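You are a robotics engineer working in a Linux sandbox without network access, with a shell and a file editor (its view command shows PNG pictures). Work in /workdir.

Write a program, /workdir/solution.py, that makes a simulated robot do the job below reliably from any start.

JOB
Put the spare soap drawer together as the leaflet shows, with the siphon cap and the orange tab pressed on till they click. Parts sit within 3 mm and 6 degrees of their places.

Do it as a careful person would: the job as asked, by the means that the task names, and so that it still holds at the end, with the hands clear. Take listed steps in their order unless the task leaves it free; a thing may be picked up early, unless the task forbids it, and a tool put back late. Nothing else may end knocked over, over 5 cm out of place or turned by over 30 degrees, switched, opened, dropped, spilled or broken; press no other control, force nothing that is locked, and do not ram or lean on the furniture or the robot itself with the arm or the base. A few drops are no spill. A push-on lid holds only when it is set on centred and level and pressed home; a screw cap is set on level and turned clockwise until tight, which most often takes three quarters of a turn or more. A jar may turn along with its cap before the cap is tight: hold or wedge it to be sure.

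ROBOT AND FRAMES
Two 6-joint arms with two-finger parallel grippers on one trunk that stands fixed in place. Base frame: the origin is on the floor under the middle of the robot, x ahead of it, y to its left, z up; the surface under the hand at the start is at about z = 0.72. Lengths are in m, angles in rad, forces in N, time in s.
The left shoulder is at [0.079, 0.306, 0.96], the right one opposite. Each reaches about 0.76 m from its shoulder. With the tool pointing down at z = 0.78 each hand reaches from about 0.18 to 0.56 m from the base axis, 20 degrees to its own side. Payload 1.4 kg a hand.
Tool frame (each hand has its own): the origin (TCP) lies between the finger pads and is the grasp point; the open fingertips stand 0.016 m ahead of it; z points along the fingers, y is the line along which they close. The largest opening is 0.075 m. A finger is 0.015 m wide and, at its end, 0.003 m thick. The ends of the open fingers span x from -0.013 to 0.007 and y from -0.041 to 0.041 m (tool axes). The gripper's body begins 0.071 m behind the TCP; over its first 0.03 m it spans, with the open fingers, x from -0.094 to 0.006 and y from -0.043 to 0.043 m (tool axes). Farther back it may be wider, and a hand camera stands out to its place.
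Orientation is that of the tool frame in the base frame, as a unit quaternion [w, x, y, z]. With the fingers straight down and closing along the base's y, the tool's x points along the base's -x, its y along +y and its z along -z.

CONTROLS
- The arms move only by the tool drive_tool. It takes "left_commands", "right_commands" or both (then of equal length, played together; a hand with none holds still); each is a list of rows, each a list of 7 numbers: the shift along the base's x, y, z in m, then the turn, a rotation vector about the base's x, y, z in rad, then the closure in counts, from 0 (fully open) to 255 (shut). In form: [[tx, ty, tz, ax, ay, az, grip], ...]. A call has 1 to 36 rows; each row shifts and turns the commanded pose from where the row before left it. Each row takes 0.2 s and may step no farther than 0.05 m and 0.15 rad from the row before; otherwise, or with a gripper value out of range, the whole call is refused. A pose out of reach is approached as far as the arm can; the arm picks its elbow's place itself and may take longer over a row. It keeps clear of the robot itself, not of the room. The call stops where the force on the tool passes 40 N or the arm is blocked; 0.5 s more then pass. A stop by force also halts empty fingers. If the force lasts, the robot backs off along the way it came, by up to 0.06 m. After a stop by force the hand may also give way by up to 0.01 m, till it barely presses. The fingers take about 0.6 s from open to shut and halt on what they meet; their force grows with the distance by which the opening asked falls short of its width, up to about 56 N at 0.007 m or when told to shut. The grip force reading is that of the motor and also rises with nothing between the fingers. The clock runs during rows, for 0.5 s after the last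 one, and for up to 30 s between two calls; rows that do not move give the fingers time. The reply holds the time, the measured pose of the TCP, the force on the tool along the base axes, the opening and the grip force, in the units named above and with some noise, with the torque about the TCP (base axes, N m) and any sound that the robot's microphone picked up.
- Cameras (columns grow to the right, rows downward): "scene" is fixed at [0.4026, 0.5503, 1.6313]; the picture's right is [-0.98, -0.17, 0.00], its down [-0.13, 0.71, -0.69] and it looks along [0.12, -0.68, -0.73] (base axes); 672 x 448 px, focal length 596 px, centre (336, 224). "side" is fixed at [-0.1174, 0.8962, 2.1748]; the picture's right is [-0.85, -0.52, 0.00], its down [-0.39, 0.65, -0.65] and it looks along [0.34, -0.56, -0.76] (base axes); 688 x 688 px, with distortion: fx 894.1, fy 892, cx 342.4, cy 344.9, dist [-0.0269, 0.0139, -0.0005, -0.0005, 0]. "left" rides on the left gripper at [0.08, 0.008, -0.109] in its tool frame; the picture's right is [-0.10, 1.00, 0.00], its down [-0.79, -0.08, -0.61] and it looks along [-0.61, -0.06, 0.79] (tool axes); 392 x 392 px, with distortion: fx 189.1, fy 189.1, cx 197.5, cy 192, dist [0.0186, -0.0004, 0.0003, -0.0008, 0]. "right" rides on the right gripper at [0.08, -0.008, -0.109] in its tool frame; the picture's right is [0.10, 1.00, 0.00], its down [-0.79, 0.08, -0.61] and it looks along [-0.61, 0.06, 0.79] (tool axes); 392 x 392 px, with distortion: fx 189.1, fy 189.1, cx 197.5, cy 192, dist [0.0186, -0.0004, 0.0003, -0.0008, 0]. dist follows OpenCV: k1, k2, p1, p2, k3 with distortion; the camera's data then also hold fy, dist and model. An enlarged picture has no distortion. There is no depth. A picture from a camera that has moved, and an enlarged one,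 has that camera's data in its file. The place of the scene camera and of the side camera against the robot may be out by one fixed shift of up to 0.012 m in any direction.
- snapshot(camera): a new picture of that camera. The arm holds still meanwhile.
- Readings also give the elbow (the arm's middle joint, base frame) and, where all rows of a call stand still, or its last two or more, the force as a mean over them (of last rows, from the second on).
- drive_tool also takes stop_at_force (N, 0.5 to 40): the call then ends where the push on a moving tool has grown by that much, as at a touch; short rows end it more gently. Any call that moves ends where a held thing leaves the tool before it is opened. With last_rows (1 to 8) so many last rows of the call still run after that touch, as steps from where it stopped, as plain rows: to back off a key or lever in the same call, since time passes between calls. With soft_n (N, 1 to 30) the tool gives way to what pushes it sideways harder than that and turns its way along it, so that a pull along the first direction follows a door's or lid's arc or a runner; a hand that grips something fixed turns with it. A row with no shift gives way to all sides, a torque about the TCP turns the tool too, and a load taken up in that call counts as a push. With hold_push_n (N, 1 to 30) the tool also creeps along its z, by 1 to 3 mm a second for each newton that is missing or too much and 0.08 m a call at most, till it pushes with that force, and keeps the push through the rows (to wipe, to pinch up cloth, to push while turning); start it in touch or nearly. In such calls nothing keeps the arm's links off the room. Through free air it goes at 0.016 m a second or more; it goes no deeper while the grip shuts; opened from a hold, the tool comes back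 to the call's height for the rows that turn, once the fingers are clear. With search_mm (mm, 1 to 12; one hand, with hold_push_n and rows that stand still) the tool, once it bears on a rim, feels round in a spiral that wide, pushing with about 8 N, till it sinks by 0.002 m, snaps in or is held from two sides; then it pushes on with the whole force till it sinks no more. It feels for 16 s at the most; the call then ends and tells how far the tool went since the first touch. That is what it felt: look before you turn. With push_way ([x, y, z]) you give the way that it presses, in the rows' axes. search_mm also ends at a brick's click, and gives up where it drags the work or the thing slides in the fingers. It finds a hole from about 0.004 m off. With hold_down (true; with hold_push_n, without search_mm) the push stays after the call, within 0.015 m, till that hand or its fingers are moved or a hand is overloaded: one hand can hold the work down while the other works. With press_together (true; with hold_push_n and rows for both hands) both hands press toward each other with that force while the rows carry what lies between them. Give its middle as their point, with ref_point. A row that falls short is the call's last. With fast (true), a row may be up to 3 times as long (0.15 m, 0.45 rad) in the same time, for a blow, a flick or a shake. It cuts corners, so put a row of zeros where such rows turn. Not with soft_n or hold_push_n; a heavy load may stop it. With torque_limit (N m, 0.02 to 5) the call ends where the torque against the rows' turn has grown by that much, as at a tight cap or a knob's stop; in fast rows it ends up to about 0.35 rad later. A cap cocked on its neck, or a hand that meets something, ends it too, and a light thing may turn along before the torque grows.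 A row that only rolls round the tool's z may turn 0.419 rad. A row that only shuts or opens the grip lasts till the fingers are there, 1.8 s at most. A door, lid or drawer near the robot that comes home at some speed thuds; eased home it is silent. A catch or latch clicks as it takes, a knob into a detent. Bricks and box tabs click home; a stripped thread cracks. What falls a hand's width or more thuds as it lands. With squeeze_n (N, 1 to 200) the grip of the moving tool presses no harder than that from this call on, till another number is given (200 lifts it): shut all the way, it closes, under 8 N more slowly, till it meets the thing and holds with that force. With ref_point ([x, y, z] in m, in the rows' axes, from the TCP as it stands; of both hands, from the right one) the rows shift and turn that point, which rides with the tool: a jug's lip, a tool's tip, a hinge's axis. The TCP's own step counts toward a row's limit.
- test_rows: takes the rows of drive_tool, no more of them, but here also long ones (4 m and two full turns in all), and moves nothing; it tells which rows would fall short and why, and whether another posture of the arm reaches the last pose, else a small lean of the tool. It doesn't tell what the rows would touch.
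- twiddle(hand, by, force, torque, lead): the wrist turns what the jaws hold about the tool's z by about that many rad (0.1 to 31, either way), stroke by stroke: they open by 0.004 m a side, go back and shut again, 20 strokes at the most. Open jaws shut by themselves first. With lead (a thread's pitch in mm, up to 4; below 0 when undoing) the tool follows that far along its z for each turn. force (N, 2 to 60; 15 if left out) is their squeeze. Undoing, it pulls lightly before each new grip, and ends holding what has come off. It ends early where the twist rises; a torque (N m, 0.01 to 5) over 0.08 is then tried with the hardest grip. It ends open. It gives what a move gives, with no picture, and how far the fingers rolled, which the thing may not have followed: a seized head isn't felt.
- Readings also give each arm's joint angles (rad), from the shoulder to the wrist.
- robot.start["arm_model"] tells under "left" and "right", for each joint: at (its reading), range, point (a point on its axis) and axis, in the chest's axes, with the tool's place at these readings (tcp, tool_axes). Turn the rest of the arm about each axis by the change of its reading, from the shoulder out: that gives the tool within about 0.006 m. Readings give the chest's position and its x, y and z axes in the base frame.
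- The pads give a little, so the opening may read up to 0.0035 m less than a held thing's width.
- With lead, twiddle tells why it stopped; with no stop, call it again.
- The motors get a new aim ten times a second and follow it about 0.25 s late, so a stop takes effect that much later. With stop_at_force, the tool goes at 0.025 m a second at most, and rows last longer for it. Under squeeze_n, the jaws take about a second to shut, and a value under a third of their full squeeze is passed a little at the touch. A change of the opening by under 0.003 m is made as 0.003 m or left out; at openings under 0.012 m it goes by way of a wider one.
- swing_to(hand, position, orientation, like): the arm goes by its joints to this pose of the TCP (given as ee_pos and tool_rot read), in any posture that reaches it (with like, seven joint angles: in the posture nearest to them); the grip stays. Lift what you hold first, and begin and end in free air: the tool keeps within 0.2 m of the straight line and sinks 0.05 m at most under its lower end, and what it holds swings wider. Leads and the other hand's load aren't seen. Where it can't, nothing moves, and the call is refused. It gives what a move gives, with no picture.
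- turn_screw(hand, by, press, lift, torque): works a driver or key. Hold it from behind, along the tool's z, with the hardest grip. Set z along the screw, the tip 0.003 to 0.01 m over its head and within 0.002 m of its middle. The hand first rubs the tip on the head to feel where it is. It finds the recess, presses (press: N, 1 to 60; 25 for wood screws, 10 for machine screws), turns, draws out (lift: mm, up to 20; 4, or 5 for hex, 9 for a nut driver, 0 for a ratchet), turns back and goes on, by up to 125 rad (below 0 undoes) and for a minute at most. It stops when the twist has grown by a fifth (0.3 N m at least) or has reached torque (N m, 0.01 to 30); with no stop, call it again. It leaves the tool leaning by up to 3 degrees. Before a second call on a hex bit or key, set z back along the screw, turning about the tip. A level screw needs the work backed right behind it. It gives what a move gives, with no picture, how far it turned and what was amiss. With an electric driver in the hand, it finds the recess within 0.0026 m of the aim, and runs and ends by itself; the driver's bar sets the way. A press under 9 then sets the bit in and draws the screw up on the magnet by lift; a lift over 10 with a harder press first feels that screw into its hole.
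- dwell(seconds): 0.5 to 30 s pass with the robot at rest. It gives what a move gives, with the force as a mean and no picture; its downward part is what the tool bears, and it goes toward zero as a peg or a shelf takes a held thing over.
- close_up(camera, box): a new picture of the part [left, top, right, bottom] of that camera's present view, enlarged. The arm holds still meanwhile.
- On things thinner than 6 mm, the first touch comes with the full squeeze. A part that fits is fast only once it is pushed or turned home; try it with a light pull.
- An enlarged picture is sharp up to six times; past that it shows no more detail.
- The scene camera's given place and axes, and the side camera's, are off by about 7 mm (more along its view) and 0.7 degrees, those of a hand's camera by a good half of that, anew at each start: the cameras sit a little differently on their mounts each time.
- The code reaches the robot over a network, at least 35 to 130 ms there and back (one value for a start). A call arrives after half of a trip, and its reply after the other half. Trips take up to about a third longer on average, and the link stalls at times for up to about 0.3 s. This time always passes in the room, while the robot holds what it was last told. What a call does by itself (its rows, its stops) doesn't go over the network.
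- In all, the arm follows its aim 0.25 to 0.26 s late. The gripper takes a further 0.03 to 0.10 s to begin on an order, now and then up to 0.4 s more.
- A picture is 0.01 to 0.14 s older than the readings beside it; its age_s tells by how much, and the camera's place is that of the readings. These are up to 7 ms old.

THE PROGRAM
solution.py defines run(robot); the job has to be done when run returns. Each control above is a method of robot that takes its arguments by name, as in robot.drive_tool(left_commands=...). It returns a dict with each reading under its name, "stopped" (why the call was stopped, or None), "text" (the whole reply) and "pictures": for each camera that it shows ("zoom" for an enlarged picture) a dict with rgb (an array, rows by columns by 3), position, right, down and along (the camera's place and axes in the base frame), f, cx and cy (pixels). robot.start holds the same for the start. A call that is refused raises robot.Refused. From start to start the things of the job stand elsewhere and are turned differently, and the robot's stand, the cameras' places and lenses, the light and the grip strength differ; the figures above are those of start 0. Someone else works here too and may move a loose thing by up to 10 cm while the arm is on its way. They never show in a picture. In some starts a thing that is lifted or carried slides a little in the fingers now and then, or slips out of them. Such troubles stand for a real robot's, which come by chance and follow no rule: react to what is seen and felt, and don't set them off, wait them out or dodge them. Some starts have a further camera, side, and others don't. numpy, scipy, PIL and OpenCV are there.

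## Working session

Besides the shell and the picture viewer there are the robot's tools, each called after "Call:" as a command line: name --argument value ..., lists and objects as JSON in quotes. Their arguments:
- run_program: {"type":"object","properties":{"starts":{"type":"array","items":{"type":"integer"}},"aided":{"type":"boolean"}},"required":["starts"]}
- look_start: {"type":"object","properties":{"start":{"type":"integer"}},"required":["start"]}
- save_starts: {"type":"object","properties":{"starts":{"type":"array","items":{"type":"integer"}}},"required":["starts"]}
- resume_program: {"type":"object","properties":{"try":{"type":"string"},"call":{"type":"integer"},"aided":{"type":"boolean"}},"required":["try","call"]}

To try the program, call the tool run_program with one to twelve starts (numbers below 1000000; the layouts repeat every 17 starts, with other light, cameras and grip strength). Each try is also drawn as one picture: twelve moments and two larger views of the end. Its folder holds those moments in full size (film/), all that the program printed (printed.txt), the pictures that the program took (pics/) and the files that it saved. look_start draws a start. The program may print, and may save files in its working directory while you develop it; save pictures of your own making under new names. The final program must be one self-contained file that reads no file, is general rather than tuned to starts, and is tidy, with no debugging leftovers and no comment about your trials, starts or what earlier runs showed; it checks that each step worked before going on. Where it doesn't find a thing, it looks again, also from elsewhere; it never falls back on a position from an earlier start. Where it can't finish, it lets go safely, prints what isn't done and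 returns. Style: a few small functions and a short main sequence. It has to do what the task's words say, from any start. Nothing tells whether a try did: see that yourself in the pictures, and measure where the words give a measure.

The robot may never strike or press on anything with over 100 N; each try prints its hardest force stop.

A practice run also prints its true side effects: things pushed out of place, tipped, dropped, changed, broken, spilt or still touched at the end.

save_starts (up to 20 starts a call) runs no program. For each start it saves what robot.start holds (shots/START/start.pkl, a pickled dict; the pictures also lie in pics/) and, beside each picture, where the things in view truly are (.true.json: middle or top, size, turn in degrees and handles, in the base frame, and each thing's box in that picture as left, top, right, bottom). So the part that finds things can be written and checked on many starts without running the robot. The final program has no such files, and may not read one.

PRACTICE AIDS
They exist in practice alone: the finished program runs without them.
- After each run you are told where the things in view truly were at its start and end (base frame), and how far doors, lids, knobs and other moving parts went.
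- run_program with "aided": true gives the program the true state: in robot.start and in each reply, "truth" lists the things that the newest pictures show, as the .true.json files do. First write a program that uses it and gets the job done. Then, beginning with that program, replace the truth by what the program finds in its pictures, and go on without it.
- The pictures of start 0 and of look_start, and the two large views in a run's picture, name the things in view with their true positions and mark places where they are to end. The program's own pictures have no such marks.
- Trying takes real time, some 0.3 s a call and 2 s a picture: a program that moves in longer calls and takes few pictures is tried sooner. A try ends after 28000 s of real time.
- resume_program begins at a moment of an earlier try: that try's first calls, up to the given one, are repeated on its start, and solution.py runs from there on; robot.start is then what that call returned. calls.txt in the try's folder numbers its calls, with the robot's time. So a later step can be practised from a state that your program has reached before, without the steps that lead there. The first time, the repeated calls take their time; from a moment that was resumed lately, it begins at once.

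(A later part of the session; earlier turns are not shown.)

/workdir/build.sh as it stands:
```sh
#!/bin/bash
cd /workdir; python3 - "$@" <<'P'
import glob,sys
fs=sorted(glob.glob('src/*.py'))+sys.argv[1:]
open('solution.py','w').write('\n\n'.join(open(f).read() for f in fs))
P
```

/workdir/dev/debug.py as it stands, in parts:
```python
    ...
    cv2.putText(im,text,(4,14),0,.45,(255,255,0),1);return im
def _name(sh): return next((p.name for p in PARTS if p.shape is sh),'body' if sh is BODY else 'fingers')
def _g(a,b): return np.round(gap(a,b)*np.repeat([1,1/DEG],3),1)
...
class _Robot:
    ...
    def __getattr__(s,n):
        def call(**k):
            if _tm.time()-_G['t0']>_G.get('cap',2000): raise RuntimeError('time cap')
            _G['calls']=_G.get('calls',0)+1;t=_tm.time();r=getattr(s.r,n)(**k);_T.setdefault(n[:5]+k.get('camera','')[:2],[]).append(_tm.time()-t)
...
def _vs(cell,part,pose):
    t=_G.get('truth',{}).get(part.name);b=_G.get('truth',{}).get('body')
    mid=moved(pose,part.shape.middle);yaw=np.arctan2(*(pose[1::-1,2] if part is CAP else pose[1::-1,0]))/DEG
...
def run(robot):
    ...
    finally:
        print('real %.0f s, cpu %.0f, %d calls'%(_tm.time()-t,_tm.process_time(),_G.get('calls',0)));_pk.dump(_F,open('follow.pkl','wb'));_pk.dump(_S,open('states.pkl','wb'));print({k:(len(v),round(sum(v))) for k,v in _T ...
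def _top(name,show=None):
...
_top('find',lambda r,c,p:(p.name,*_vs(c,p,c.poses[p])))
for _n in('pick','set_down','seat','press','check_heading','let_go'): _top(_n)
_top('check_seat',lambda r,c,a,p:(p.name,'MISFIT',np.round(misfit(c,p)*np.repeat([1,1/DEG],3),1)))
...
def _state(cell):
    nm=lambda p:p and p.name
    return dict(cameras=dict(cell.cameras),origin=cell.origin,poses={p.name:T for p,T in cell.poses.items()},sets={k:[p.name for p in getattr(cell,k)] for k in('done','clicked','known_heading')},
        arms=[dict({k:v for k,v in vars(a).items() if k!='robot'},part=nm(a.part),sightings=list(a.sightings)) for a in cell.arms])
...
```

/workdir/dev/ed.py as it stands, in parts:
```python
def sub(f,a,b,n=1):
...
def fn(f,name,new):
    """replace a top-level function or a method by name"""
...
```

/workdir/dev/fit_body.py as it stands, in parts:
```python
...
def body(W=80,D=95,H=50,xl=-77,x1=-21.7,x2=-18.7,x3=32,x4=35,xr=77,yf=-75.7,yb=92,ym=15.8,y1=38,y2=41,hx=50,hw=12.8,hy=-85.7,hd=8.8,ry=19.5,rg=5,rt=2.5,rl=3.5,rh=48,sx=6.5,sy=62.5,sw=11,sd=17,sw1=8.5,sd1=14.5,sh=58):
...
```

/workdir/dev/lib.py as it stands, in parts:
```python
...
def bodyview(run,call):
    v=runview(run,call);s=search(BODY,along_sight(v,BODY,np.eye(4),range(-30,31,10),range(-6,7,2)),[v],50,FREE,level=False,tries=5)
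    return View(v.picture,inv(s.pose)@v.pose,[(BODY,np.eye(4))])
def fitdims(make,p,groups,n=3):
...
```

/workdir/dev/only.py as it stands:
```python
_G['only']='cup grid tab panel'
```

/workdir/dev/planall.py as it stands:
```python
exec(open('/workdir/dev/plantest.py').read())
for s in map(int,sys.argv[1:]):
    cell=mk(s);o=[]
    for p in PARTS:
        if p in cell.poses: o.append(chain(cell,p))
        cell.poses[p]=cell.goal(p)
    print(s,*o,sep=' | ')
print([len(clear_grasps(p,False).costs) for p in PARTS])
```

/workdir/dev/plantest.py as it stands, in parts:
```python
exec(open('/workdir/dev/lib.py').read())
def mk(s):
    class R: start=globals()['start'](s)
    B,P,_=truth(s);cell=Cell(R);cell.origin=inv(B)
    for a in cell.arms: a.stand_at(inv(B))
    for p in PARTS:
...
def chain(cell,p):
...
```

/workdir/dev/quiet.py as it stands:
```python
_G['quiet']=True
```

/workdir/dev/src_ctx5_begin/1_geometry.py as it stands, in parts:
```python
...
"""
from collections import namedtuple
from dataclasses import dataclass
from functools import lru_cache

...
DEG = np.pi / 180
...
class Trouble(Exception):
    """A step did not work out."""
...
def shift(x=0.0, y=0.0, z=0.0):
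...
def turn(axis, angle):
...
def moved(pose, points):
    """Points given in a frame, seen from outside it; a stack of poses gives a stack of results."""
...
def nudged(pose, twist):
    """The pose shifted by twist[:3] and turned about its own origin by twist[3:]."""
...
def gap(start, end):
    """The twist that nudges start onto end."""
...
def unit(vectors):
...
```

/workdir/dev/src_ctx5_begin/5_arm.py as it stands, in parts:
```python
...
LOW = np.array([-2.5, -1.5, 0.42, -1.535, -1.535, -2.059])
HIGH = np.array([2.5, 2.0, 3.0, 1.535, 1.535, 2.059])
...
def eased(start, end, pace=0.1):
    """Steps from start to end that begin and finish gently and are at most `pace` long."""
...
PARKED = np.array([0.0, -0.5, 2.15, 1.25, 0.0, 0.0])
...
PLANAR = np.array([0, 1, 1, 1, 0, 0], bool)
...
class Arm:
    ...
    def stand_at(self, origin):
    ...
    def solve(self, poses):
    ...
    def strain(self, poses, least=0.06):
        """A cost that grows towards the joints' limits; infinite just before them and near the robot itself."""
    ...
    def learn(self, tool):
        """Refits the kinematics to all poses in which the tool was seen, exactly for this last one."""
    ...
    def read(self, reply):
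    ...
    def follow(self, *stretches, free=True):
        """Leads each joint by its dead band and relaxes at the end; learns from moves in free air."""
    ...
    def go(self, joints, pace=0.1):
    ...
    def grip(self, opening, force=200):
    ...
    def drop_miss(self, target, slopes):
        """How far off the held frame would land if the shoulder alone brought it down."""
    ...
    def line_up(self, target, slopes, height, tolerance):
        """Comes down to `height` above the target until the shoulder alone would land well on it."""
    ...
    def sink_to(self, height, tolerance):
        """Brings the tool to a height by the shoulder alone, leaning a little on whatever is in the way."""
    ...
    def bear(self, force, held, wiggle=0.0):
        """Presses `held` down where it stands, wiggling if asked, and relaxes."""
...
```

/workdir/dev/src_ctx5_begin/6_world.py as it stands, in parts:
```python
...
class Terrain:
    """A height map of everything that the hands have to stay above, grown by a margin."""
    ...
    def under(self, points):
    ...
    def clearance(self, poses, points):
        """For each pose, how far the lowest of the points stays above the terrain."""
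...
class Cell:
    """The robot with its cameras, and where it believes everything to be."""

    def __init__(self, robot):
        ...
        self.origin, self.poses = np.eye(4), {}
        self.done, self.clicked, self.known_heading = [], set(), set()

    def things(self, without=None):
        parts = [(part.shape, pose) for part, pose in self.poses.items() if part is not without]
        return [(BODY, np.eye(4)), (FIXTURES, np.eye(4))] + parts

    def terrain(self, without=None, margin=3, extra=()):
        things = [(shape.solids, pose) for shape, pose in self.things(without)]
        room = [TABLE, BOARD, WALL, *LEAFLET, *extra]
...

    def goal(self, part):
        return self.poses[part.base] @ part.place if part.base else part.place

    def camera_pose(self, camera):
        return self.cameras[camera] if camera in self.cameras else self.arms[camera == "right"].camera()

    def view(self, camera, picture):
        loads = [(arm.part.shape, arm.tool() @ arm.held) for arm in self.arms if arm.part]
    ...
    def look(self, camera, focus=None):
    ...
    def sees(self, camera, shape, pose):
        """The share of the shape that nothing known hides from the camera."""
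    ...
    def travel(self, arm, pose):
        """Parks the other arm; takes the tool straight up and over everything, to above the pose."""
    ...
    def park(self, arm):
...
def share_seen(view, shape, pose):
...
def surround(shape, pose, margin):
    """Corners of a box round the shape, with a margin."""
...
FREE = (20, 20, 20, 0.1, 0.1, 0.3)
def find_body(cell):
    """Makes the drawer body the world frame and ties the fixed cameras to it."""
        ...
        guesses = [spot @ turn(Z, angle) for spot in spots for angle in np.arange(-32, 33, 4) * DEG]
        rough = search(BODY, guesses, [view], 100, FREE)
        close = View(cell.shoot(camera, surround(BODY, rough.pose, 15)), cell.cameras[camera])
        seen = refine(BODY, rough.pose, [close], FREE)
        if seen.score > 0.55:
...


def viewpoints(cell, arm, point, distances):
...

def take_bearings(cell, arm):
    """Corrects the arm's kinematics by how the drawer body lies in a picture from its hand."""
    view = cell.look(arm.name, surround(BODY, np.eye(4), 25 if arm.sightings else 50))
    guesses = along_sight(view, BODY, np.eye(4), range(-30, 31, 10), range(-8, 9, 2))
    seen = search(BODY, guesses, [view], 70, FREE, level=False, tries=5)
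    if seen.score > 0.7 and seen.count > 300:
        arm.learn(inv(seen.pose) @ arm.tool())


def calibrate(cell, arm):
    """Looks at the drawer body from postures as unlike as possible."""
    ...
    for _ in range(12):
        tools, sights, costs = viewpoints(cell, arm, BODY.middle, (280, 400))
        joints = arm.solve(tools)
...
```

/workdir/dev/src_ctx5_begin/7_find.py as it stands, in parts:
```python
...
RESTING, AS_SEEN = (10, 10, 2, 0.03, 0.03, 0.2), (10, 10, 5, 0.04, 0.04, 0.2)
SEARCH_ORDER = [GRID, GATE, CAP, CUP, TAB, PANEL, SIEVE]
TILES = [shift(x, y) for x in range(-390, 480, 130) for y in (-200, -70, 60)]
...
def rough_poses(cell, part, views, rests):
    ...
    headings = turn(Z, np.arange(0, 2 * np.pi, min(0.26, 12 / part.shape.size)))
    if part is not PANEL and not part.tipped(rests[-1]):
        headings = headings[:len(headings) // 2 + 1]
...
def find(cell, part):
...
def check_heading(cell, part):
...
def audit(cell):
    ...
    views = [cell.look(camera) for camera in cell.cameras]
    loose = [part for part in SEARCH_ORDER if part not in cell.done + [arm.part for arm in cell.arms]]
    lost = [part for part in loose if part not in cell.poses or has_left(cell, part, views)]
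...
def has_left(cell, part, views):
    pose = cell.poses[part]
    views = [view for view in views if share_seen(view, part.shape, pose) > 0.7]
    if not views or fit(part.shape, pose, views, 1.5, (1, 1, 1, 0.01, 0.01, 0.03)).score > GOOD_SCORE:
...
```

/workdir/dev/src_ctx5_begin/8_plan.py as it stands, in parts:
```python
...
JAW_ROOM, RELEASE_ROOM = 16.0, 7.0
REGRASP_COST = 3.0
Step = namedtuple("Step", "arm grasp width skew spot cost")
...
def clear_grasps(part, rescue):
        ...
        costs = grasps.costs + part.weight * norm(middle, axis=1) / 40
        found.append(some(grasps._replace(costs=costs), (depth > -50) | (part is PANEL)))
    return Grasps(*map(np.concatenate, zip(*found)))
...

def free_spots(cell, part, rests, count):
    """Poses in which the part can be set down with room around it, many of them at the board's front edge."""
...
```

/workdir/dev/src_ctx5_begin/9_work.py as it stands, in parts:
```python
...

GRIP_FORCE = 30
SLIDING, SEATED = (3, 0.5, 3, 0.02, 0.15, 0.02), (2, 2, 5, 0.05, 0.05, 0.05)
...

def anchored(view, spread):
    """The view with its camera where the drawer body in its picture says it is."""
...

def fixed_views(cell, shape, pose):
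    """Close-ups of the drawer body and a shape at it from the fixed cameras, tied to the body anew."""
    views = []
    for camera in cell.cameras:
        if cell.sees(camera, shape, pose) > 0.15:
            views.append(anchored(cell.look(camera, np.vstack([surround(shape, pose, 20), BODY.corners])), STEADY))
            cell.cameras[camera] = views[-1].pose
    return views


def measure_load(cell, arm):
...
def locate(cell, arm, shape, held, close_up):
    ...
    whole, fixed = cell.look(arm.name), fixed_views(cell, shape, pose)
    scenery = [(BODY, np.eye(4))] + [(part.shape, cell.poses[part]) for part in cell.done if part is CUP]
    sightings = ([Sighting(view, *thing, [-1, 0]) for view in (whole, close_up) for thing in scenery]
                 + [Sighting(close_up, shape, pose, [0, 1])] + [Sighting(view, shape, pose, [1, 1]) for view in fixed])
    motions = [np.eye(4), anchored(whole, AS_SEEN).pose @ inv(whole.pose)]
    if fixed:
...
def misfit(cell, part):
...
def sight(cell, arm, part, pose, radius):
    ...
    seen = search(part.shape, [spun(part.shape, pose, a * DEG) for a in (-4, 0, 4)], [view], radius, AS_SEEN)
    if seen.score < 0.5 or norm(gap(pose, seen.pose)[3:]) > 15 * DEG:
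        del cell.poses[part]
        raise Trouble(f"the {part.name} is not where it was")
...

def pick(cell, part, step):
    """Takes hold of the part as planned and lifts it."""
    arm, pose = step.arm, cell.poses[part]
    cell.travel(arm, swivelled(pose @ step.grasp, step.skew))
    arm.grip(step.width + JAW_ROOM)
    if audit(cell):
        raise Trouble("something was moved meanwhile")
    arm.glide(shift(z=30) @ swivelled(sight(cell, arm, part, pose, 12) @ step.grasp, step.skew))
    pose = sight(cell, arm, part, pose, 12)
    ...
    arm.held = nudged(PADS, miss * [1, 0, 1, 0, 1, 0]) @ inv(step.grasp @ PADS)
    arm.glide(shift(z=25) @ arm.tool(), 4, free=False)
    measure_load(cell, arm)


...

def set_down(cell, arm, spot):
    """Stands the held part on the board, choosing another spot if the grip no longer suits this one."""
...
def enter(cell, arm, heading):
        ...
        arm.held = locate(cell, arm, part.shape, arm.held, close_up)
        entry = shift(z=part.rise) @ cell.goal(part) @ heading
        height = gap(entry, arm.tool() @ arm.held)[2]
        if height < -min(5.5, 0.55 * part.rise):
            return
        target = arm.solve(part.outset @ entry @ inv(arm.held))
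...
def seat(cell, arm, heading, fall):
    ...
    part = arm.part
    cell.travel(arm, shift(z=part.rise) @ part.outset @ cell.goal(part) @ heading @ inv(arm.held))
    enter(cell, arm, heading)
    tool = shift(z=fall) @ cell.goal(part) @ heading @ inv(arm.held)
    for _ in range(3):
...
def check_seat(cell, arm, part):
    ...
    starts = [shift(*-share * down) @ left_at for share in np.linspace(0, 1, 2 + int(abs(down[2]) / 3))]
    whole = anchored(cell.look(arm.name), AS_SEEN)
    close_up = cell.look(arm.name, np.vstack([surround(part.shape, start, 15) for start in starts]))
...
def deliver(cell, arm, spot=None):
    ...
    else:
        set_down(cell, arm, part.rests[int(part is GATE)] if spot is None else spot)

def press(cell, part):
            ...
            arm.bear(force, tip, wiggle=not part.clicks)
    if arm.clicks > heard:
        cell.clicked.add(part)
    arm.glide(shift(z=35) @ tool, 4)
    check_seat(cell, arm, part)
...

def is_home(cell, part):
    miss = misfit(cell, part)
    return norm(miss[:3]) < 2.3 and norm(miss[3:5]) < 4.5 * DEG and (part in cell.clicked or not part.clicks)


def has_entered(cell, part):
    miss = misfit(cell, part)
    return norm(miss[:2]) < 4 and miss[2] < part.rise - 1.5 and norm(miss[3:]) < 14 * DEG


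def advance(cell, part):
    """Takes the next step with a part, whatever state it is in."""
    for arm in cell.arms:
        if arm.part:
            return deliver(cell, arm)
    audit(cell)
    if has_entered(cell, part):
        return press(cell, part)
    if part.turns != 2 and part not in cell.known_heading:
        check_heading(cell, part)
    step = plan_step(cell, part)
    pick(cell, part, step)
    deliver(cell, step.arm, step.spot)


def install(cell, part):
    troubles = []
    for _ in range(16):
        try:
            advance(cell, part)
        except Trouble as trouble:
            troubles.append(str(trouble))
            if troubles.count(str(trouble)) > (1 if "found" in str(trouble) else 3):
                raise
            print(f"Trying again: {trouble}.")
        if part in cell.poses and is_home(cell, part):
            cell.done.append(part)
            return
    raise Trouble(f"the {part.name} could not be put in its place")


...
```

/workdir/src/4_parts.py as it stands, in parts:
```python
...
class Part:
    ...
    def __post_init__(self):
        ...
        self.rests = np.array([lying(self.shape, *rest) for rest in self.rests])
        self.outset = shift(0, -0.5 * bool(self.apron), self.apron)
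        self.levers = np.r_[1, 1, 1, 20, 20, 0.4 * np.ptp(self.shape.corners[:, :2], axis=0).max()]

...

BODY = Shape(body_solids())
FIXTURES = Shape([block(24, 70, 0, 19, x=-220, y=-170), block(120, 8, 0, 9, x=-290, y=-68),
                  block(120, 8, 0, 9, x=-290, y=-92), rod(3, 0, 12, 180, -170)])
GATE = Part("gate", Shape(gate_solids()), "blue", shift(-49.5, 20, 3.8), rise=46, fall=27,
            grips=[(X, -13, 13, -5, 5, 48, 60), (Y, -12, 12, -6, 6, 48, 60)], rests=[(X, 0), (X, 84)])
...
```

```bash
cd /workdir && python3 - <<'E'
exec(open('dev/ed.py').read())
sub('1','from collections import namedtuple\n','from collections import namedtuple\nfrom contextlib import suppress\n')
sub('4','''        self.outset = shift(0, -0.5 * bool(self.apron), self.apron)
''','')
sub('4','''BODY = Shape(body_solids())
''','')
sub('4','''GATE = Part(''','''BODY = Part("drawer body", Shape(body_solids()), "plain", np.eye(4), rise=0, fall=0, turns=1,
            grips=[(X, x, x + 3, -65, 5, 36, 49) for x in (-80, -21.75, 77)], rests=[(X, 0)])
GATE = Part(''')
# arm
fn('5','glide','''
    def glide(self, pose, pace=8.0, free=True, chosen=True):
        """Moves the tool along a straight line, as far as the chosen joints allow."""
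        start = self.tool()
        twists = eased(np.zeros(6), gap(start, pose) * np.repeat([1, 200], 3), pace) / np.repeat([1, 200], 3)
        path = self.solve(np.array([nudged(start, twist) for twist in twists]))
        self.follow(np.where(chosen, path.clip(LOW + 0.02, HIGH - 0.02), self.joints), free=free)
''')
fn('5','drop','@@');sub('5','@@\n\n','')
# world
sub('6','''        self.done, self.clicked, self.known_heading = [], set(), set()
''','''        self.done, self.known_heading = {}, set()
''')
sub('6','''    """The robot with its cameras, and where it believes everything to be."""
''','''    """The robot with its cameras, the poses of loose things, and those of fitted parts on the drawer body."""
''')
fn('6','things','''
    def things(self, without=None):
        fitted = {part: self.poses[BODY] @ pose for part, pose in self.done.items() if BODY in self.poses}
        parts = [(part.shape, pose) for part, pose in {**self.poses, **fitted}.items() if part is not without]
        return [(FIXTURES, np.eye(4))] + parts
''')
fn('6','goal','''
    def goal(self, part):
        return self.poses[BODY] @ self.done.get(part.base, np.eye(4)) @ part.place

    def clicks(self):
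        return sum(arm.clicks for arm in self.arms)
''')
sub('6','search(BODY, guesses, [view], 100','search(BODY.shape, guesses, [view], 100')
sub('6','surround(BODY, rough.pose','surround(BODY.shape, rough.pose')
sub('6','refine(BODY, rough','refine(BODY.shape, rough')
sub('6','''    for arm in cell.arms:
        arm.stand_at(cell.origin)
''','''    cell.poses[BODY] = np.eye(4)
    for arm in cell.arms:
        arm.stand_at(cell.origin)
''')
fn('6','take_bearings','''
def take_bearings(cell, arm):
    """Corrects the arm's kinematics by how the drawer body lies in a picture from its hand."""
    pose = cell.poses[BODY]
    view = cell.look(arm.name, surround(BODY.shape, pose, 25 if arm.sightings else 50))
    guesses = along_sight(view, BODY.shape, pose, range(-30, 31, 10), range(-8, 9, 2))
    seen = search(BODY.shape, guesses, [view], 70, FREE, level=False, tries=5)
    if seen.score > 0.7 and seen.count > 300:
        arm.learn(pose @ inv(seen.pose) @ arm.tool())
''')
sub('6','viewpoints(cell, arm, BODY.middle,','viewpoints(cell, arm, BODY.shape.middle,')
# find
sub('7','SEARCH_ORDER = [GRID','SEARCH_ORDER = [BODY, GRID')
sub('7','if part is not PANEL and not part.tipped','if part not in (BODY, PANEL) and not part.tipped')
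sub('7','part not in cell.done + [arm.part for arm in cell.arms]]','part not in [*cell.done, *(arm.part for arm in cell.arms)]]')
sub('7','share_seen(view, part.shape, pose) > 0.7]','share_seen(view, part.shape, pose) > min(0.7, 70 / part.shape.size)]')
# plan
sub('8','(depth > -50) | (part is PANEL)','(depth > -50) | (part in (BODY, PANEL))')
open('src/8_plan.py','a').write('''

def plan_pull(cell):
    """The step that slides the drawer body as near to the robot as is free, within LEASH of where it stood."""
    pose, grasps = cell.poses[BODY], clear_grasps(BODY, False)
    others = [(part.shape.solids, lie) for part, lie in cell.poses.items() if part is not BODY]
    ends = np.array([shift(x, y) for x in range(-30, 31, 3) for y in range(-LEASH, 0, 2) if np.hypot(x, y) <= LEASH])
    ends[:, :3, :3] = pose[:3, :3]
    ends = [pose, *ends[Terrain(others, 10).clearance(ends, BODY.shape.points) > 0]]
    end = min(ends, key=lambda end: (inv(cell.origin) @ end)[0, 3] + 10 * (end is not pose))
    costs = grasps.costs + [reach_costs(arm, cell.terrain(margin=1), pose @ grasps.poses, 3 + JAW_ROOM, 35)
                            + arm.strain(end @ grasps.poses) for arm in cell.arms]
    side, k = np.unravel_index(costs.argmin(), costs.shape)
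    if end is not pose and costs.min() < np.inf:
        return Step(cell.arms[side], grasps.poses[k], grasps.widths[k], 0, end, costs.min())
''')
sub('8','REGRASP_COST = 3.0','REGRASP_COST, LEASH = 3.0, 42')
# work
fn('9','anchored','''
def anchored(cell, view, spread):
    """The view with its camera where the drawer body in its picture says it is."""
    pose = cell.poses[BODY]
    seen = fit(BODY.shape, pose, [view], 1.5, spread)
    if seen.score < 0.75:
        guesses = along_sight(view, BODY.shape, pose, (-6, 0, 6), (-2, 0, 2))
        seen = max(seen, search(BODY.shape, guesses, [view], 12, spread, level=False, tries=3), key=evidence)
    return View(view.picture, pose @ inv(seen.pose) @ view.pose, view.screens) if evidence(seen) > 30 else view
''')
fn('9','fixed_views','''
def fixed_views(cell, shape, pose):
    """Close-ups of the drawer body and a shape at it from the fixed cameras, tied to the body anew."""
    views, focus = [], np.vstack([surround(shape, pose, 20), surround(BODY.shape, cell.poses[BODY], 0)])
    for camera in cell.cameras:
        if cell.sees(camera, shape, pose) > 0.15:
            views.append(anchored(cell, cell.look(camera, focus), STEADY))
            cell.cameras[camera] = views[-1].pose
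    return views
''')
sub('9','''    scenery = [(BODY, np.eye(4))] + [(part.shape, cell.poses[part]) for part in cell.done if part is CUP]
''','''    body = cell.poses[BODY]
    scenery = [(BODY.shape, body)] + [(part.shape, body @ lie) for part, lie in cell.done.items() if part is CUP]
''')
sub('9','anchored(whole, AS_SEEN)','anchored(cell, whole, AS_SEEN)')
sub('9','anchored(cell.look(arm.name), AS_SEEN)','anchored(cell, cell.look(arm.name), AS_SEEN)')
sub('9','''    if seen.score < 0.5 or norm(gap(pose, seen.pose)[3:]) > 15 * DEG:
''','''    miss = gap(pose, seen.pose)
    if seen.score < 0.5 or norm(miss[:3]) > radius + 12 or norm(miss[3:]) > 15 * DEG:
''')
sub('9','''def pick(cell, part, step):
    """Takes hold of the part as planned and lifts it."""''','''def take(cell, part, step):
    """Takes hold of the part as planned."""''')
sub('9','''    arm.glide(shift(z=25) @ arm.tool(), 4, free=False)
    measure_load(cell, arm)
''','')
fn('9','set_down','''
def set_down(cell, arm, wish):
    """Stands the held part on the board, at the wished pose or as much like it as the grip allows."""
    part, grasp = arm.part, inv(arm.held)
    spots = np.concatenate([wish[None], free_spots(cell, part, part.rests, 400)])
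    costs = reach_costs(arm, cell.terrain(), spots @ grasp, arm.width + RELEASE_ROOM, 25, slack=3)
    costs += np.where(is_free(cell, part, spots), 30 * (1 - spots[:, 2, :3] @ wish[2, :3]), np.inf)
    if costs.min() == np.inf:
        raise Trouble(f"there is no room to set the {part.name} down")
    spot = spots[0 if costs[0] < np.inf else costs.argmin()]
    approach(cell, arm, spot @ grasp)
    with suppress(Trouble):
        measure_load(cell, arm)
    tool = spot @ inv(arm.held)
    arm.glide(shift(z=10) @ tool, 5)
    arm.glide(tool, 2, free=False)
    arm.sink_to(tool[2, 3] - 4, 1.0)
    let_go(cell, arm)
    cell.poses[part] = spot
    cell.poses[part] = sight(cell, arm, part, spot, 10)


def draw_near(cell):
    """Slides the drawer body a little towards the robot, if there is room for that."""
    step = plan_pull(cell)
    if step:
        pull = step.spot @ inv(cell.poses[BODY])
        take(cell, BODY, step)
        try:
            step.arm.glide(pull @ step.arm.tool(), 3, free=False)
        finally:
            let_go(cell, step.arm)
        find(cell, BODY)
''')
sub('9','''    cell.travel(arm, swivelled(pose @ step.grasp, step.skew))
    arm.grip(step.width + JAW_ROOM)
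    if audit(cell):
        raise Trouble("something was moved meanwhile")
''','''    approach(cell, arm, swivelled(pose @ step.grasp, step.skew))
    arm.grip(step.width + JAW_ROOM)
''')
sub('9','''def take(cell''','''def approach(cell, arm, tool):
    """Brings the hand to above a pose and makes sure that everything is still where it was."""
    cell.travel(arm, tool)
    if audit(cell):
        raise Trouble("something was moved meanwhile")


def take(cell''')
fn('9','enter','''
def outset(cell, arm):
    """From where the held part enters to where it is lined up: higher and nearer if it hangs beside the body."""
    return shift(*unit((arm.base - cell.goal(arm.part))[:2, 3]) * arm.part.apron / 8, arm.part.apron)


def enter(cell, arm, entry):
    """Lines the held part up over its place and starts it in, until pictures show that it has entered."""
    part = arm.part
    for attempt in range(20):
        close_up = measure_load(cell, arm)
        arm.held = locate(cell, arm, part.shape, arm.held, close_up)
        tool, height = entry @ inv(arm.held), gap(entry, arm.tool() @ arm.held)[2]
        if height < -min(5.5, 0.55 * part.rise):
            return
        target, above = arm.solve(outset(cell, arm) @ tool), height - part.apron
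        slopes, tolerance = arm.slopes(target, arm.held) * part.levers[:, None], 0.7 + 0.05 * attempt
        if not -1 < above < 9 or arm.drop_miss(target, slopes) > 1.4 * tolerance:
            if not -1 < above < 15:
                arm.glide(shift(z=12) @ arm.tool(target), 4, free=above > 0)
            arm.line_up(target, slopes, 4.5, tolerance)
            continue
        if part.apron:
            arm.glide(shift(z=4) @ tool, 3, free=False, chosen=PLANAR)
        bottom = tool[2, 3] - min(9, part.rise + 1)
        arm.sink_to(bottom, 2)
        if arm.tool()[2, 3] > bottom + 3:
            arm.bear(3, arm.held, wiggle=1)
    raise Trouble(f"the {part.name} does not go in")
''')
sub('9','''    cell.travel(arm, shift(z=part.rise) @ part.outset @ cell.goal(part) @ heading @ inv(arm.held))
    enter(cell, arm, heading)
''','''    entry = shift(z=part.rise) @ cell.goal(part) @ heading
    cell.travel(arm, outset(cell, arm) @ entry @ inv(arm.held))
    enter(cell, arm, entry)
''')
sub('9','part.rests[int(part is GATE)] if spot is None else spot','arm.tool() @ arm.held if spot is None else spot')
sub('9','''    if arm.clicks > heard:
        cell.clicked.add(part)
''','')
fn('8','free_spots','''
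def is_free(cell, part, spots):
    """Which of these poses have the part rest wholly on the board with room around it."""
    points, foot = moved(spots, part.shape.points[::5]), moved(spots, part.shape.corners)[..., 2].min(1)
    return ((cell.terrain(part, 1).under(points).min(1) == 0) & (abs(foot) < 0.1)
            & (cell.terrain(part, 16).under(points).max(1) == 0))


def free_spots(cell, part, rests, count):
    """Poses in which the part can be set down, many of them at the board's front edge."""
    found = []
    for rest in rests:
        x, y, yaw = cell.rng.uniform([-400, -330, -np.pi], [400, 90, np.pi], (8 * count, 3)).T
        outline = moved(turn(Z, yaw) @ rest, part.shape.points[::5])
        spots = shift(x, np.maximum(y, -226 + 30 * (part is CAP) - outline[..., 1].min(1))) @ turn(Z, yaw) @ rest
        found.append(spots[is_free(cell, part, spots)][:count])
    return np.concatenate(found)
''')
s=open('src/9_work.py').read();s=s[:s.index('def is_home')]+'''def is_home(cell, part):
    miss = misfit(cell, part)
    return norm(miss[:3]) < 2.3 and norm(miss[3:5]) < 4.5 * DEG


def has_entered(cell, part):
    miss = misfit(cell, part)
    return norm(miss[:2]) < 4 and miss[2] < part.rise - 1.5 and norm(miss[3:]) < 14 * DEG


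def empty_hands(cell):
    for arm in cell.arms:
        if arm.part:
            set_down(cell, arm, arm.tool() @ arm.held)


def advance(cell, part):
    """Takes the next step with a part, whatever state it is in."""
    empty_hands(cell)
    audit(cell)
    if has_entered(cell, part):
        return press(cell, part)
    if (inv(cell.origin) @ cell.goal(part))[0, 3] > EASY_REACH:
        draw_near(cell)
    if part.turns != 2 and part not in cell.known_heading:
        check_heading(cell, part)
    step = plan_step(cell, part)
    take(cell, part, step)
    step.arm.glide(shift(z=25) @ step.arm.tool(), 4, free=False)
    measure_load(cell, step.arm)
    deliver(cell, step.arm, step.spot)


def install(cell, part):
    heard, troubles = cell.clicks(), []
    for _ in range(16):
        try:
            advance(cell, part)
            if is_home(cell, part) and cell.clicks() >= heard + part.clicks:
                cell.done[part] = inv(cell.poses[BODY]) @ cell.poses.pop(part)
                return
        except Trouble as trouble:
            troubles.append(str(trouble))
            if troubles.count(str(trouble)) > (1 if "found" in str(trouble) else 3):
                raise
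            print(f"Trying again: {trouble}.")
    raise Trouble(f"the {part.name} could not be put in its place")


def run(robot):
    cell = Cell(robot)
    try:
        for arm in cell.arms:
            arm.go(PARKED)
        find_body(cell)
        for arm in cell.arms:
            calibrate(cell, arm)
        for part in PARTS:
            install(cell, part)
    except Trouble as trouble:
        print(f"Stopped: {trouble}. Not done:", ", ".join(p.name for p in PARTS if p not in cell.done))
        with suppress(Trouble):
            empty_hands(cell)
    for arm in cell.arms:
        with suppress(Trouble):
            cell.park(arm)
'''
s=s.replace('GRIP_FORCE = 30','GRIP_FORCE, EASY_REACH = 30, 690')
open('src/9_work.py','w').write(s)
# debug
sub('dev/debug.py',"for p in PARTS if p.shape is sh),'body' if sh is BODY else 'fingers')","for p in PARTS if p.shape is sh),'body' if sh is BODY.shape else 'fingers')")
sub('dev/debug.py',"('pick','set_down'","('take','draw_near','set_down'")
sub('dev/debug.py',"sets={k:[p.name for p in getattr(cell,k)] for k in('done','clicked','known_heading')},","done={p.name:T for p,T in cell.done.items()},known=[p.name for p in cell.known_heading],")
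sub('dev/debug.py',"get(part.name);b=","get(part.name.split()[-1]);b=")
sub('dev/debug.py',"_G.get('cap',2000)","_G.get('cap',5000)")
sub('dev/lib.py',"search(BODY,along_sight(v,BODY,","search(BODY.shape,along_sight(v,BODY.shape,");sub('dev/lib.py',"[(BODY,np","[(BODY.shape,np")
sub('dev/plantest.py',"cell.origin=inv(B)\n","cell.origin=inv(B);cell.poses[BODY]=np.eye(4)\n")
open('dev/planall.py','w').write('''exec(open('/workdir/dev/plantest.py').read())
for s in map(int,sys.argv[1:]):
    cell=mk(s);o=[]
    for p in PARTS:
        if (inv(cell.origin)@cell.goal(p))[0,3]>EASY_REACH:
            st=plan_pull(cell)
            if st: cell.poses[BODY]=st.spot;o.append('pull %s%d %s'%(st.arm.name[0],np.arccos(-st.grasp[2,2])/DEG,st.spot[:2,3]))
        if p in cell.poses: o.append(chain(cell,p))
        cell.poses[p]=cell.goal(p)
        if p.clicks:
            try: a,t,_=plan_press(cell,p);o[-1]+=' P%d'%(np.arccos(-t[2,2])/DEG)
            except Trouble: o[-1]+=' PFAIL'
        cell.done[p]=inv(cell.poses[BODY])@cell.poses.pop(p)
    print(s,*o,sep=' | ',flush=True)
''')
E
(python3 dev/planall.py 1 13 0 2 3 4 6 7 8 > /tmp/a.txt 2>&1 &  python3 dev/planall.py 5 14 9 10 11 12 15 16 > /tmp/b.txt 2>&1; wait); cat /tmp/a.txt /tmp/b.txt
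```

```text
1 | pull l57 [-12. -26.] | gate:l48 c2.4 f0 1s | sieve:l21>r66 c5.8 f33 1s | cup:r45 c2.5 f9 1s | cap:r30 c3.9 f15 10s P30 | grid:r48 c1.9 f0 1s | pull r44 [  0. -42.] | tab: FAIL 2s P47 | panel:l36 c2.9 f0 0s
13 | gate:r50 c3.0 f0 0s | pull r44 [ 12. -30.] | sieve:r41 c2.6 f3 0s | cup:r23 c2.3 f12 0s | cap:r65 c5.8 f18 8s P12 | grid:r24 c1.6 f0 0s | tab:r41 c2.6 f0 0s P27 | panel:l65 c3.2 f0 0s
0 | gate:r36 c1.9 f0 0s | sieve:r41 c2.6 f3 0s | cup:r18 c2.1 f9 0s | cap:r8>r42 c4.1 f12 9s P9 | grid:r18 c1.5 f0 0s | tab:r36 c2.5 f0 0s P24 | panel:l39>r5 c2.5 f0 0s
2 | gate:r53 c2.3 f0 0s | sieve:l66 c5.6 f33 0s | cup:r23 c2.2 f12 0s | cap:r0>r41 c4.1 f12 16s P12 | grid:r23 c1.6 f0 0s | tab:r42 c2.8 f0 0s P27 | panel:r57 c3.2 f0 0s
3 | gate:l27 c1.3 f0 1s | sieve:l0>r32 c2.3 f0 1s | cup:r17 c2.4 f9 0s | cap:r17 c4.8 f18 5s P6 | grid:r17 c1.5 f0 0s | tab:r35 c2.5 f0 0s P20 | panel:l5 c2.5 f0 0s
4 | gate:l23 c1.3 f0 1s | sieve:l42 c4.4 f6 0s | cup:r44 c2.4 f9 0s | cap:r36>r23 c4.2 f18 14s P2 | grid:r41 c1.9 f0 0s | tab:l27 c2.3 f0 0s P16 | panel:l2 c2.4 f0 0s
6 | gate:r32 c1.8 f0 1s | sieve:r32 c2.5 f0 1s | cup:r12 c2.0 f9 0s | cap:r23 c4.2 f18 6s P2 | grid:r8 c1.5 f0 0s | tab:r42 c2.8 f0 0s P15 | panel:l8 c4.8 f0 0s
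7 | gate:l36 c1.8 f0 0s | pull l44 [ 24. -28.] | sieve:l57 c4.1 f9 0s | cup:r36 c2.3 f12 0s | cap:l42 c5.3 f12 9s P17 | grid:l30 c1.7 f0 0s | tab:r54 c3.3 f0 0s P32 | panel:l11 c4.0 f0 0s
8 | gate:r53 c2.3 f0 0s | sieve:l36>r50 c2.7 f0 1s | cup:r0>r30 c2.2 f9 1s | cap:r0>r41 c4.1 f12 19s P17 | grid:r27 c1.6 f0 0s | tab:r48 c2.7 f3 0s P32 | panel:l32>r17 c2.6 f0 0s
5 | gate:l65 c2.6 f0 1s | pull r50 [-30. -14.] | sieve:r59 c4.7 f18 1s | cup:l56 c2.6 f9 1s | cap:r54S>r23 c4.2 f18 20s P32 | grid:r41 c1.9 f0 1s | pull l44 [-12. -40.] | tab:r27>r54 c2.9 f3 1s P44 | panel:l39 c2.9 f0 0s
14 | gate:r53 c2.3 f0 0s | pull r44 [  0. -42.] | sieve:r41 c2.6 f3 0s | cup:r21 c2.1 f12 0s | cap:r23>r23 c4.2 f18 12s P10 | grid:r18 c1.6 f0 0s | tab:r36 c2.2 f3 0s P26 | panel:l21>r23 c2.7 f0 0s
9 | gate:l32 c1.8 f0 0s | sieve:r50 c2.7 f0 0s | cup:r5>l23 c2.2 f12 1s | cap:l8S>l41 c4.1 f12 14s P14 | grid:r32 c1.7 f0 0s | tab:l41 c2.6 f0 0s P28 | panel:l14 c2.6 f0 0s
10 | gate:l24 c1.7 f0 1s | sieve:l50 c3.2 f0 1s | cup:r0>r14 c2.0 f9 1s | cap:l0>l23 c4.2 f18 10s P3 | grid:r15 c1.6 f0 0s | tab:r30 c2.4 f0 0s P16 | panel:l6 c2.6 f0 0s
11 | gate:r53 c2.3 f0 0s | sieve:l54>r41 c2.6 f3 0s | cup:r23 c2.2 f12 0s | cap:r53 c6.4 f18 6s P12 | grid:r21 c1.6 f0 0s | tab:r41 c2.6 f0 0s P28 | panel:r68 c4.1 f0 0s
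12 | gate:l35 c1.5 f0 1s | sieve:l50 c2.7 f0 0s | cup:r11>l21 c2.1 f12 1s | cap:r20 c4.4 f18 6s P9 | grid:r26 c1.6 f0 0s | tab:l0>l36 c2.5 f0 1s P24 | panel:l5 c2.5 f0 0s
15 | gate:l15 c1.2 f0 1s | sieve:l45 c2.2 f0 0s | cup:r29 c2.2 f9 0s | cap:r17 c4.6 f18 6s P2 | grid:r27 c2.1 f0 0s | tab:l41 c2.6 f0 0s P14 | panel:l2 c2.4 f0 0s
16 | gate:l21 c1.5 f0 1s | sieve:l44 c2.7 f3 1s | cup:r30 c2.2 f9 0s | cap:r0>r39 c4.2 f12 12s P7 | grid:r27 c1.6 f0 0s | tab:r54 c5.9 f0 0s P21 | panel:l5 c3.9 f0 0s
```

```bash
cd /workdir && echo "LEASH=80" > dev/only.py && ./build.sh dev/debug.py dev/quiet.py dev/only.py && sed -i "s/;print({k:(len(v),round(sum(v))) for k,v in _T.items()})//" dev/debug.py solution.py && python3 -c "import solution"
```

```text
(no output)
```

Call:
run_program --starts '[1,5,13,0,4,7,9,11]' --aided true

```text
start 1: the simulator could not run this start; take another

start 5: the program ran to its end; ended at 1267 s after 508 calls; force stops 0; side effects: none; picture: runs/021_start5/film.png
truly, at the start (base frame, m): liquid gate middle [0.459, 0.148, 0.759], turned 13.0 degrees; powder sieve middle [0.506, 0.03, 0.76], turned -54.0 degrees; softener cup middle [0.454, -0.052, 0.757], turned -169.0 degrees; softener grid middle [0.541, -0.409, 0.74], turned 154.0 degrees; drawer front panel middle [0.541, 0.238, 0.763], turned -77.0 degrees; siphon cap middle [0.744, -0.268, 0.737], turned 51.0 degrees; release tab middle [0.617, -0.16, 0.736], turned 64.0 degrees
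truly, at the end (base frame, m): liquid gate middle [0.681, 0.024, 0.763], turned -77.0 degrees; powder sieve middle [0.75, -0.069, 0.764], turned -77.0 degrees; softener cup middle [0.645, -0.041, 0.761], turned -77.0 degrees; softener grid middle [0.541, -0.409, 0.74], turned 154.0 degrees; drawer front panel middle [0.541, 0.238, 0.763], turned -78.0 degrees; siphon cap middle [0.508, -0.006, 0.749], turned 149.0 degrees; release tab middle [0.617, -0.16, 0.736], turned 64.0 degrees

start 13: the program ran to its end; ended at 1385 s after 618 calls; force stops 0; side effects: none; picture: runs/021_start13/film.png
truly, at the start (base frame, m): liquid gate middle [0.519, 0.142, 0.759], turned -12.0 degrees; powder sieve middle [0.503, 0.013, 0.76], turned -113.0 degrees; softener cup middle [0.472, -0.232, 0.757], turned -175.0 degrees; softener grid middle [0.511, -0.456, 0.74], turned 92.0 degrees; drawer front panel middle [0.554, 0.298, 0.763], turned 18.0 degrees; siphon cap middle [0.551, 0.054, 0.737], turned 162.0 degrees; release tab middle [0.426, -0.076, 0.736], turned -98.0 degrees; soap drawer board middle [0.582, -0.096, 0.732], turned -102.0 degrees
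truly, at the end (base frame, m): liquid gate middle [0.671, -0.066, 0.764], turned -102.0 degrees; powder sieve middle [0.694, -0.179, 0.766], turned -102.0 degrees; softener cup middle [0.61, -0.11, 0.762], turned -102.0 degrees; softener grid middle [0.611, -0.109, 0.796], turned 78.0 degrees; drawer front panel middle [0.549, -0.091, 0.766], turned -102.0 degrees; release tab middle [0.699, -0.13, 0.787], turned -102.0 degrees

start 0: the simulator could not run this start; take another

start 4: the program ran to its end; ended at 1226 s after 562 calls; force stops 0; side effects: none; picture: runs/021_start4/film.png
truly, at the start (base frame, m): liquid gate middle [0.347, 0.318, 0.759], turned 9.0 degrees; powder sieve middle [0.295, 0.393, 0.76], turned -63.0 degrees; softener cup middle [0.554, -0.282, 0.757], turned -163.0 degrees; softener grid middle [0.438, -0.281, 0.74], turned 136.0 degrees; drawer front panel middle [0.525, 0.363, 0.763], turned 82.0 degrees; siphon cap middle [0.594, -0.164, 0.737], turned -7.0 degrees; release tab middle [0.537, -0.031, 0.736], turned 36.0 degrees
truly, at the end (base frame, m): liquid gate middle [0.56, 0.178, 0.763], turned -81.0 degrees; powder sieve middle [0.621, 0.081, 0.764], turned 99.0 degrees; softener cup middle [0.519, 0.115, 0.761], turned -81.0 degrees; softener grid middle [0.519, 0.114, 0.795], turned 99.0 degrees; drawer front panel middle [0.455, 0.112, 0.765], turned -82.0 degrees; siphon cap middle [0.535, 0.117, 0.762], turned -174.0 degrees; release tab middle [0.61, 0.129, 0.786], turned 99.0 degrees; soap drawer board middle [0.489, 0.117, 0.732], turned -81.0 degrees; soap drawer body middle [0.547, 0.126, 0.758], turned -81.0 degrees

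start 7: the simulator could not run this start; take another

start 9: the program ran to its end; ended at 547 s after 174 calls; force stops 0; side effects: soap gate on the floor; picture: runs/021_start9/film.png
truly, at the start (base frame, m): liquid gate middle [0.415, 0.258, 0.759], turned -3.0 degrees; powder sieve middle [0.448, 0.173, 0.76], turned -42.0 degrees; softener cup middle [0.551, -0.233, 0.757], turned 119.0 degrees; softener grid middle [0.431, -0.285, 0.74], turned 100.0 degrees; drawer front panel middle [0.542, 0.272, 0.763], turned 69.0 degrees; siphon cap middle [0.537, 0.137, 0.737], turned -109.0 degrees; release tab middle [0.399, -0.014, 0.736], turned 179.0 degrees; soap drawer board middle [0.512, 0.032, 0.732], turned -93.0 degrees; soap drawer body middle [0.572, 0.029, 0.758], turned -93.0 degrees
truly, at the end (base frame, m): liquid gate middle [0.459, -0.153, 0.004], turned 16.0 degrees; powder sieve middle [0.394, 0.183, 0.76], turned -41.0 degrees; softener cup middle [0.551, -0.233, 0.757], turned 119.0 degrees; softener grid middle [0.431, -0.285, 0.74], turned 100.0 degrees; drawer front panel middle [0.542, 0.272, 0.763], turned 69.0 degrees; siphon cap middle [0.539, 0.136, 0.737], turned -24.0 degrees; release tab middle [0.399, -0.014, 0.736], turned 179.0 degrees

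start 11: the program ran to its end; ended at 902 s after 371 calls; force stops 0; side effects: none; picture: runs/021_start11/film.png
truly, at the start (base frame, m): liquid gate middle [0.506, 0.093, 0.759], turned -13.0 degrees; powder sieve middle [0.704, 0.108, 0.76], turned 55.0 degrees; softener cup middle [0.507, -0.324, 0.757], turned -96.0 degrees; softener grid middle [0.416, -0.424, 0.74], turned -68.0 degrees; drawer front panel middle [0.64, 0.099, 0.763], turned -104.0 degrees; siphon cap middle [0.454, -0.121, 0.737], turned -128.0 degrees; release tab middle [0.531, -0.443, 0.736], turned -124.0 degrees
truly, at the end (base frame, m): liquid gate middle [0.649, -0.116, 0.765], turned -103.0 degrees; powder sieve middle [0.704, 0.108, 0.76], turned 55.0 degrees; softener cup middle [0.506, -0.324, 0.757], turned -96.0 degrees; softener grid middle [0.416, -0.425, 0.74], turned -68.0 degrees; drawer front panel middle [0.639, 0.099, 0.763], turned -104.0 degrees; siphon cap middle [0.456, -0.124, 0.737], turned -43.0 degrees; release tab middle [0.53, -0.444, 0.736], turned -124.0 degrees
```

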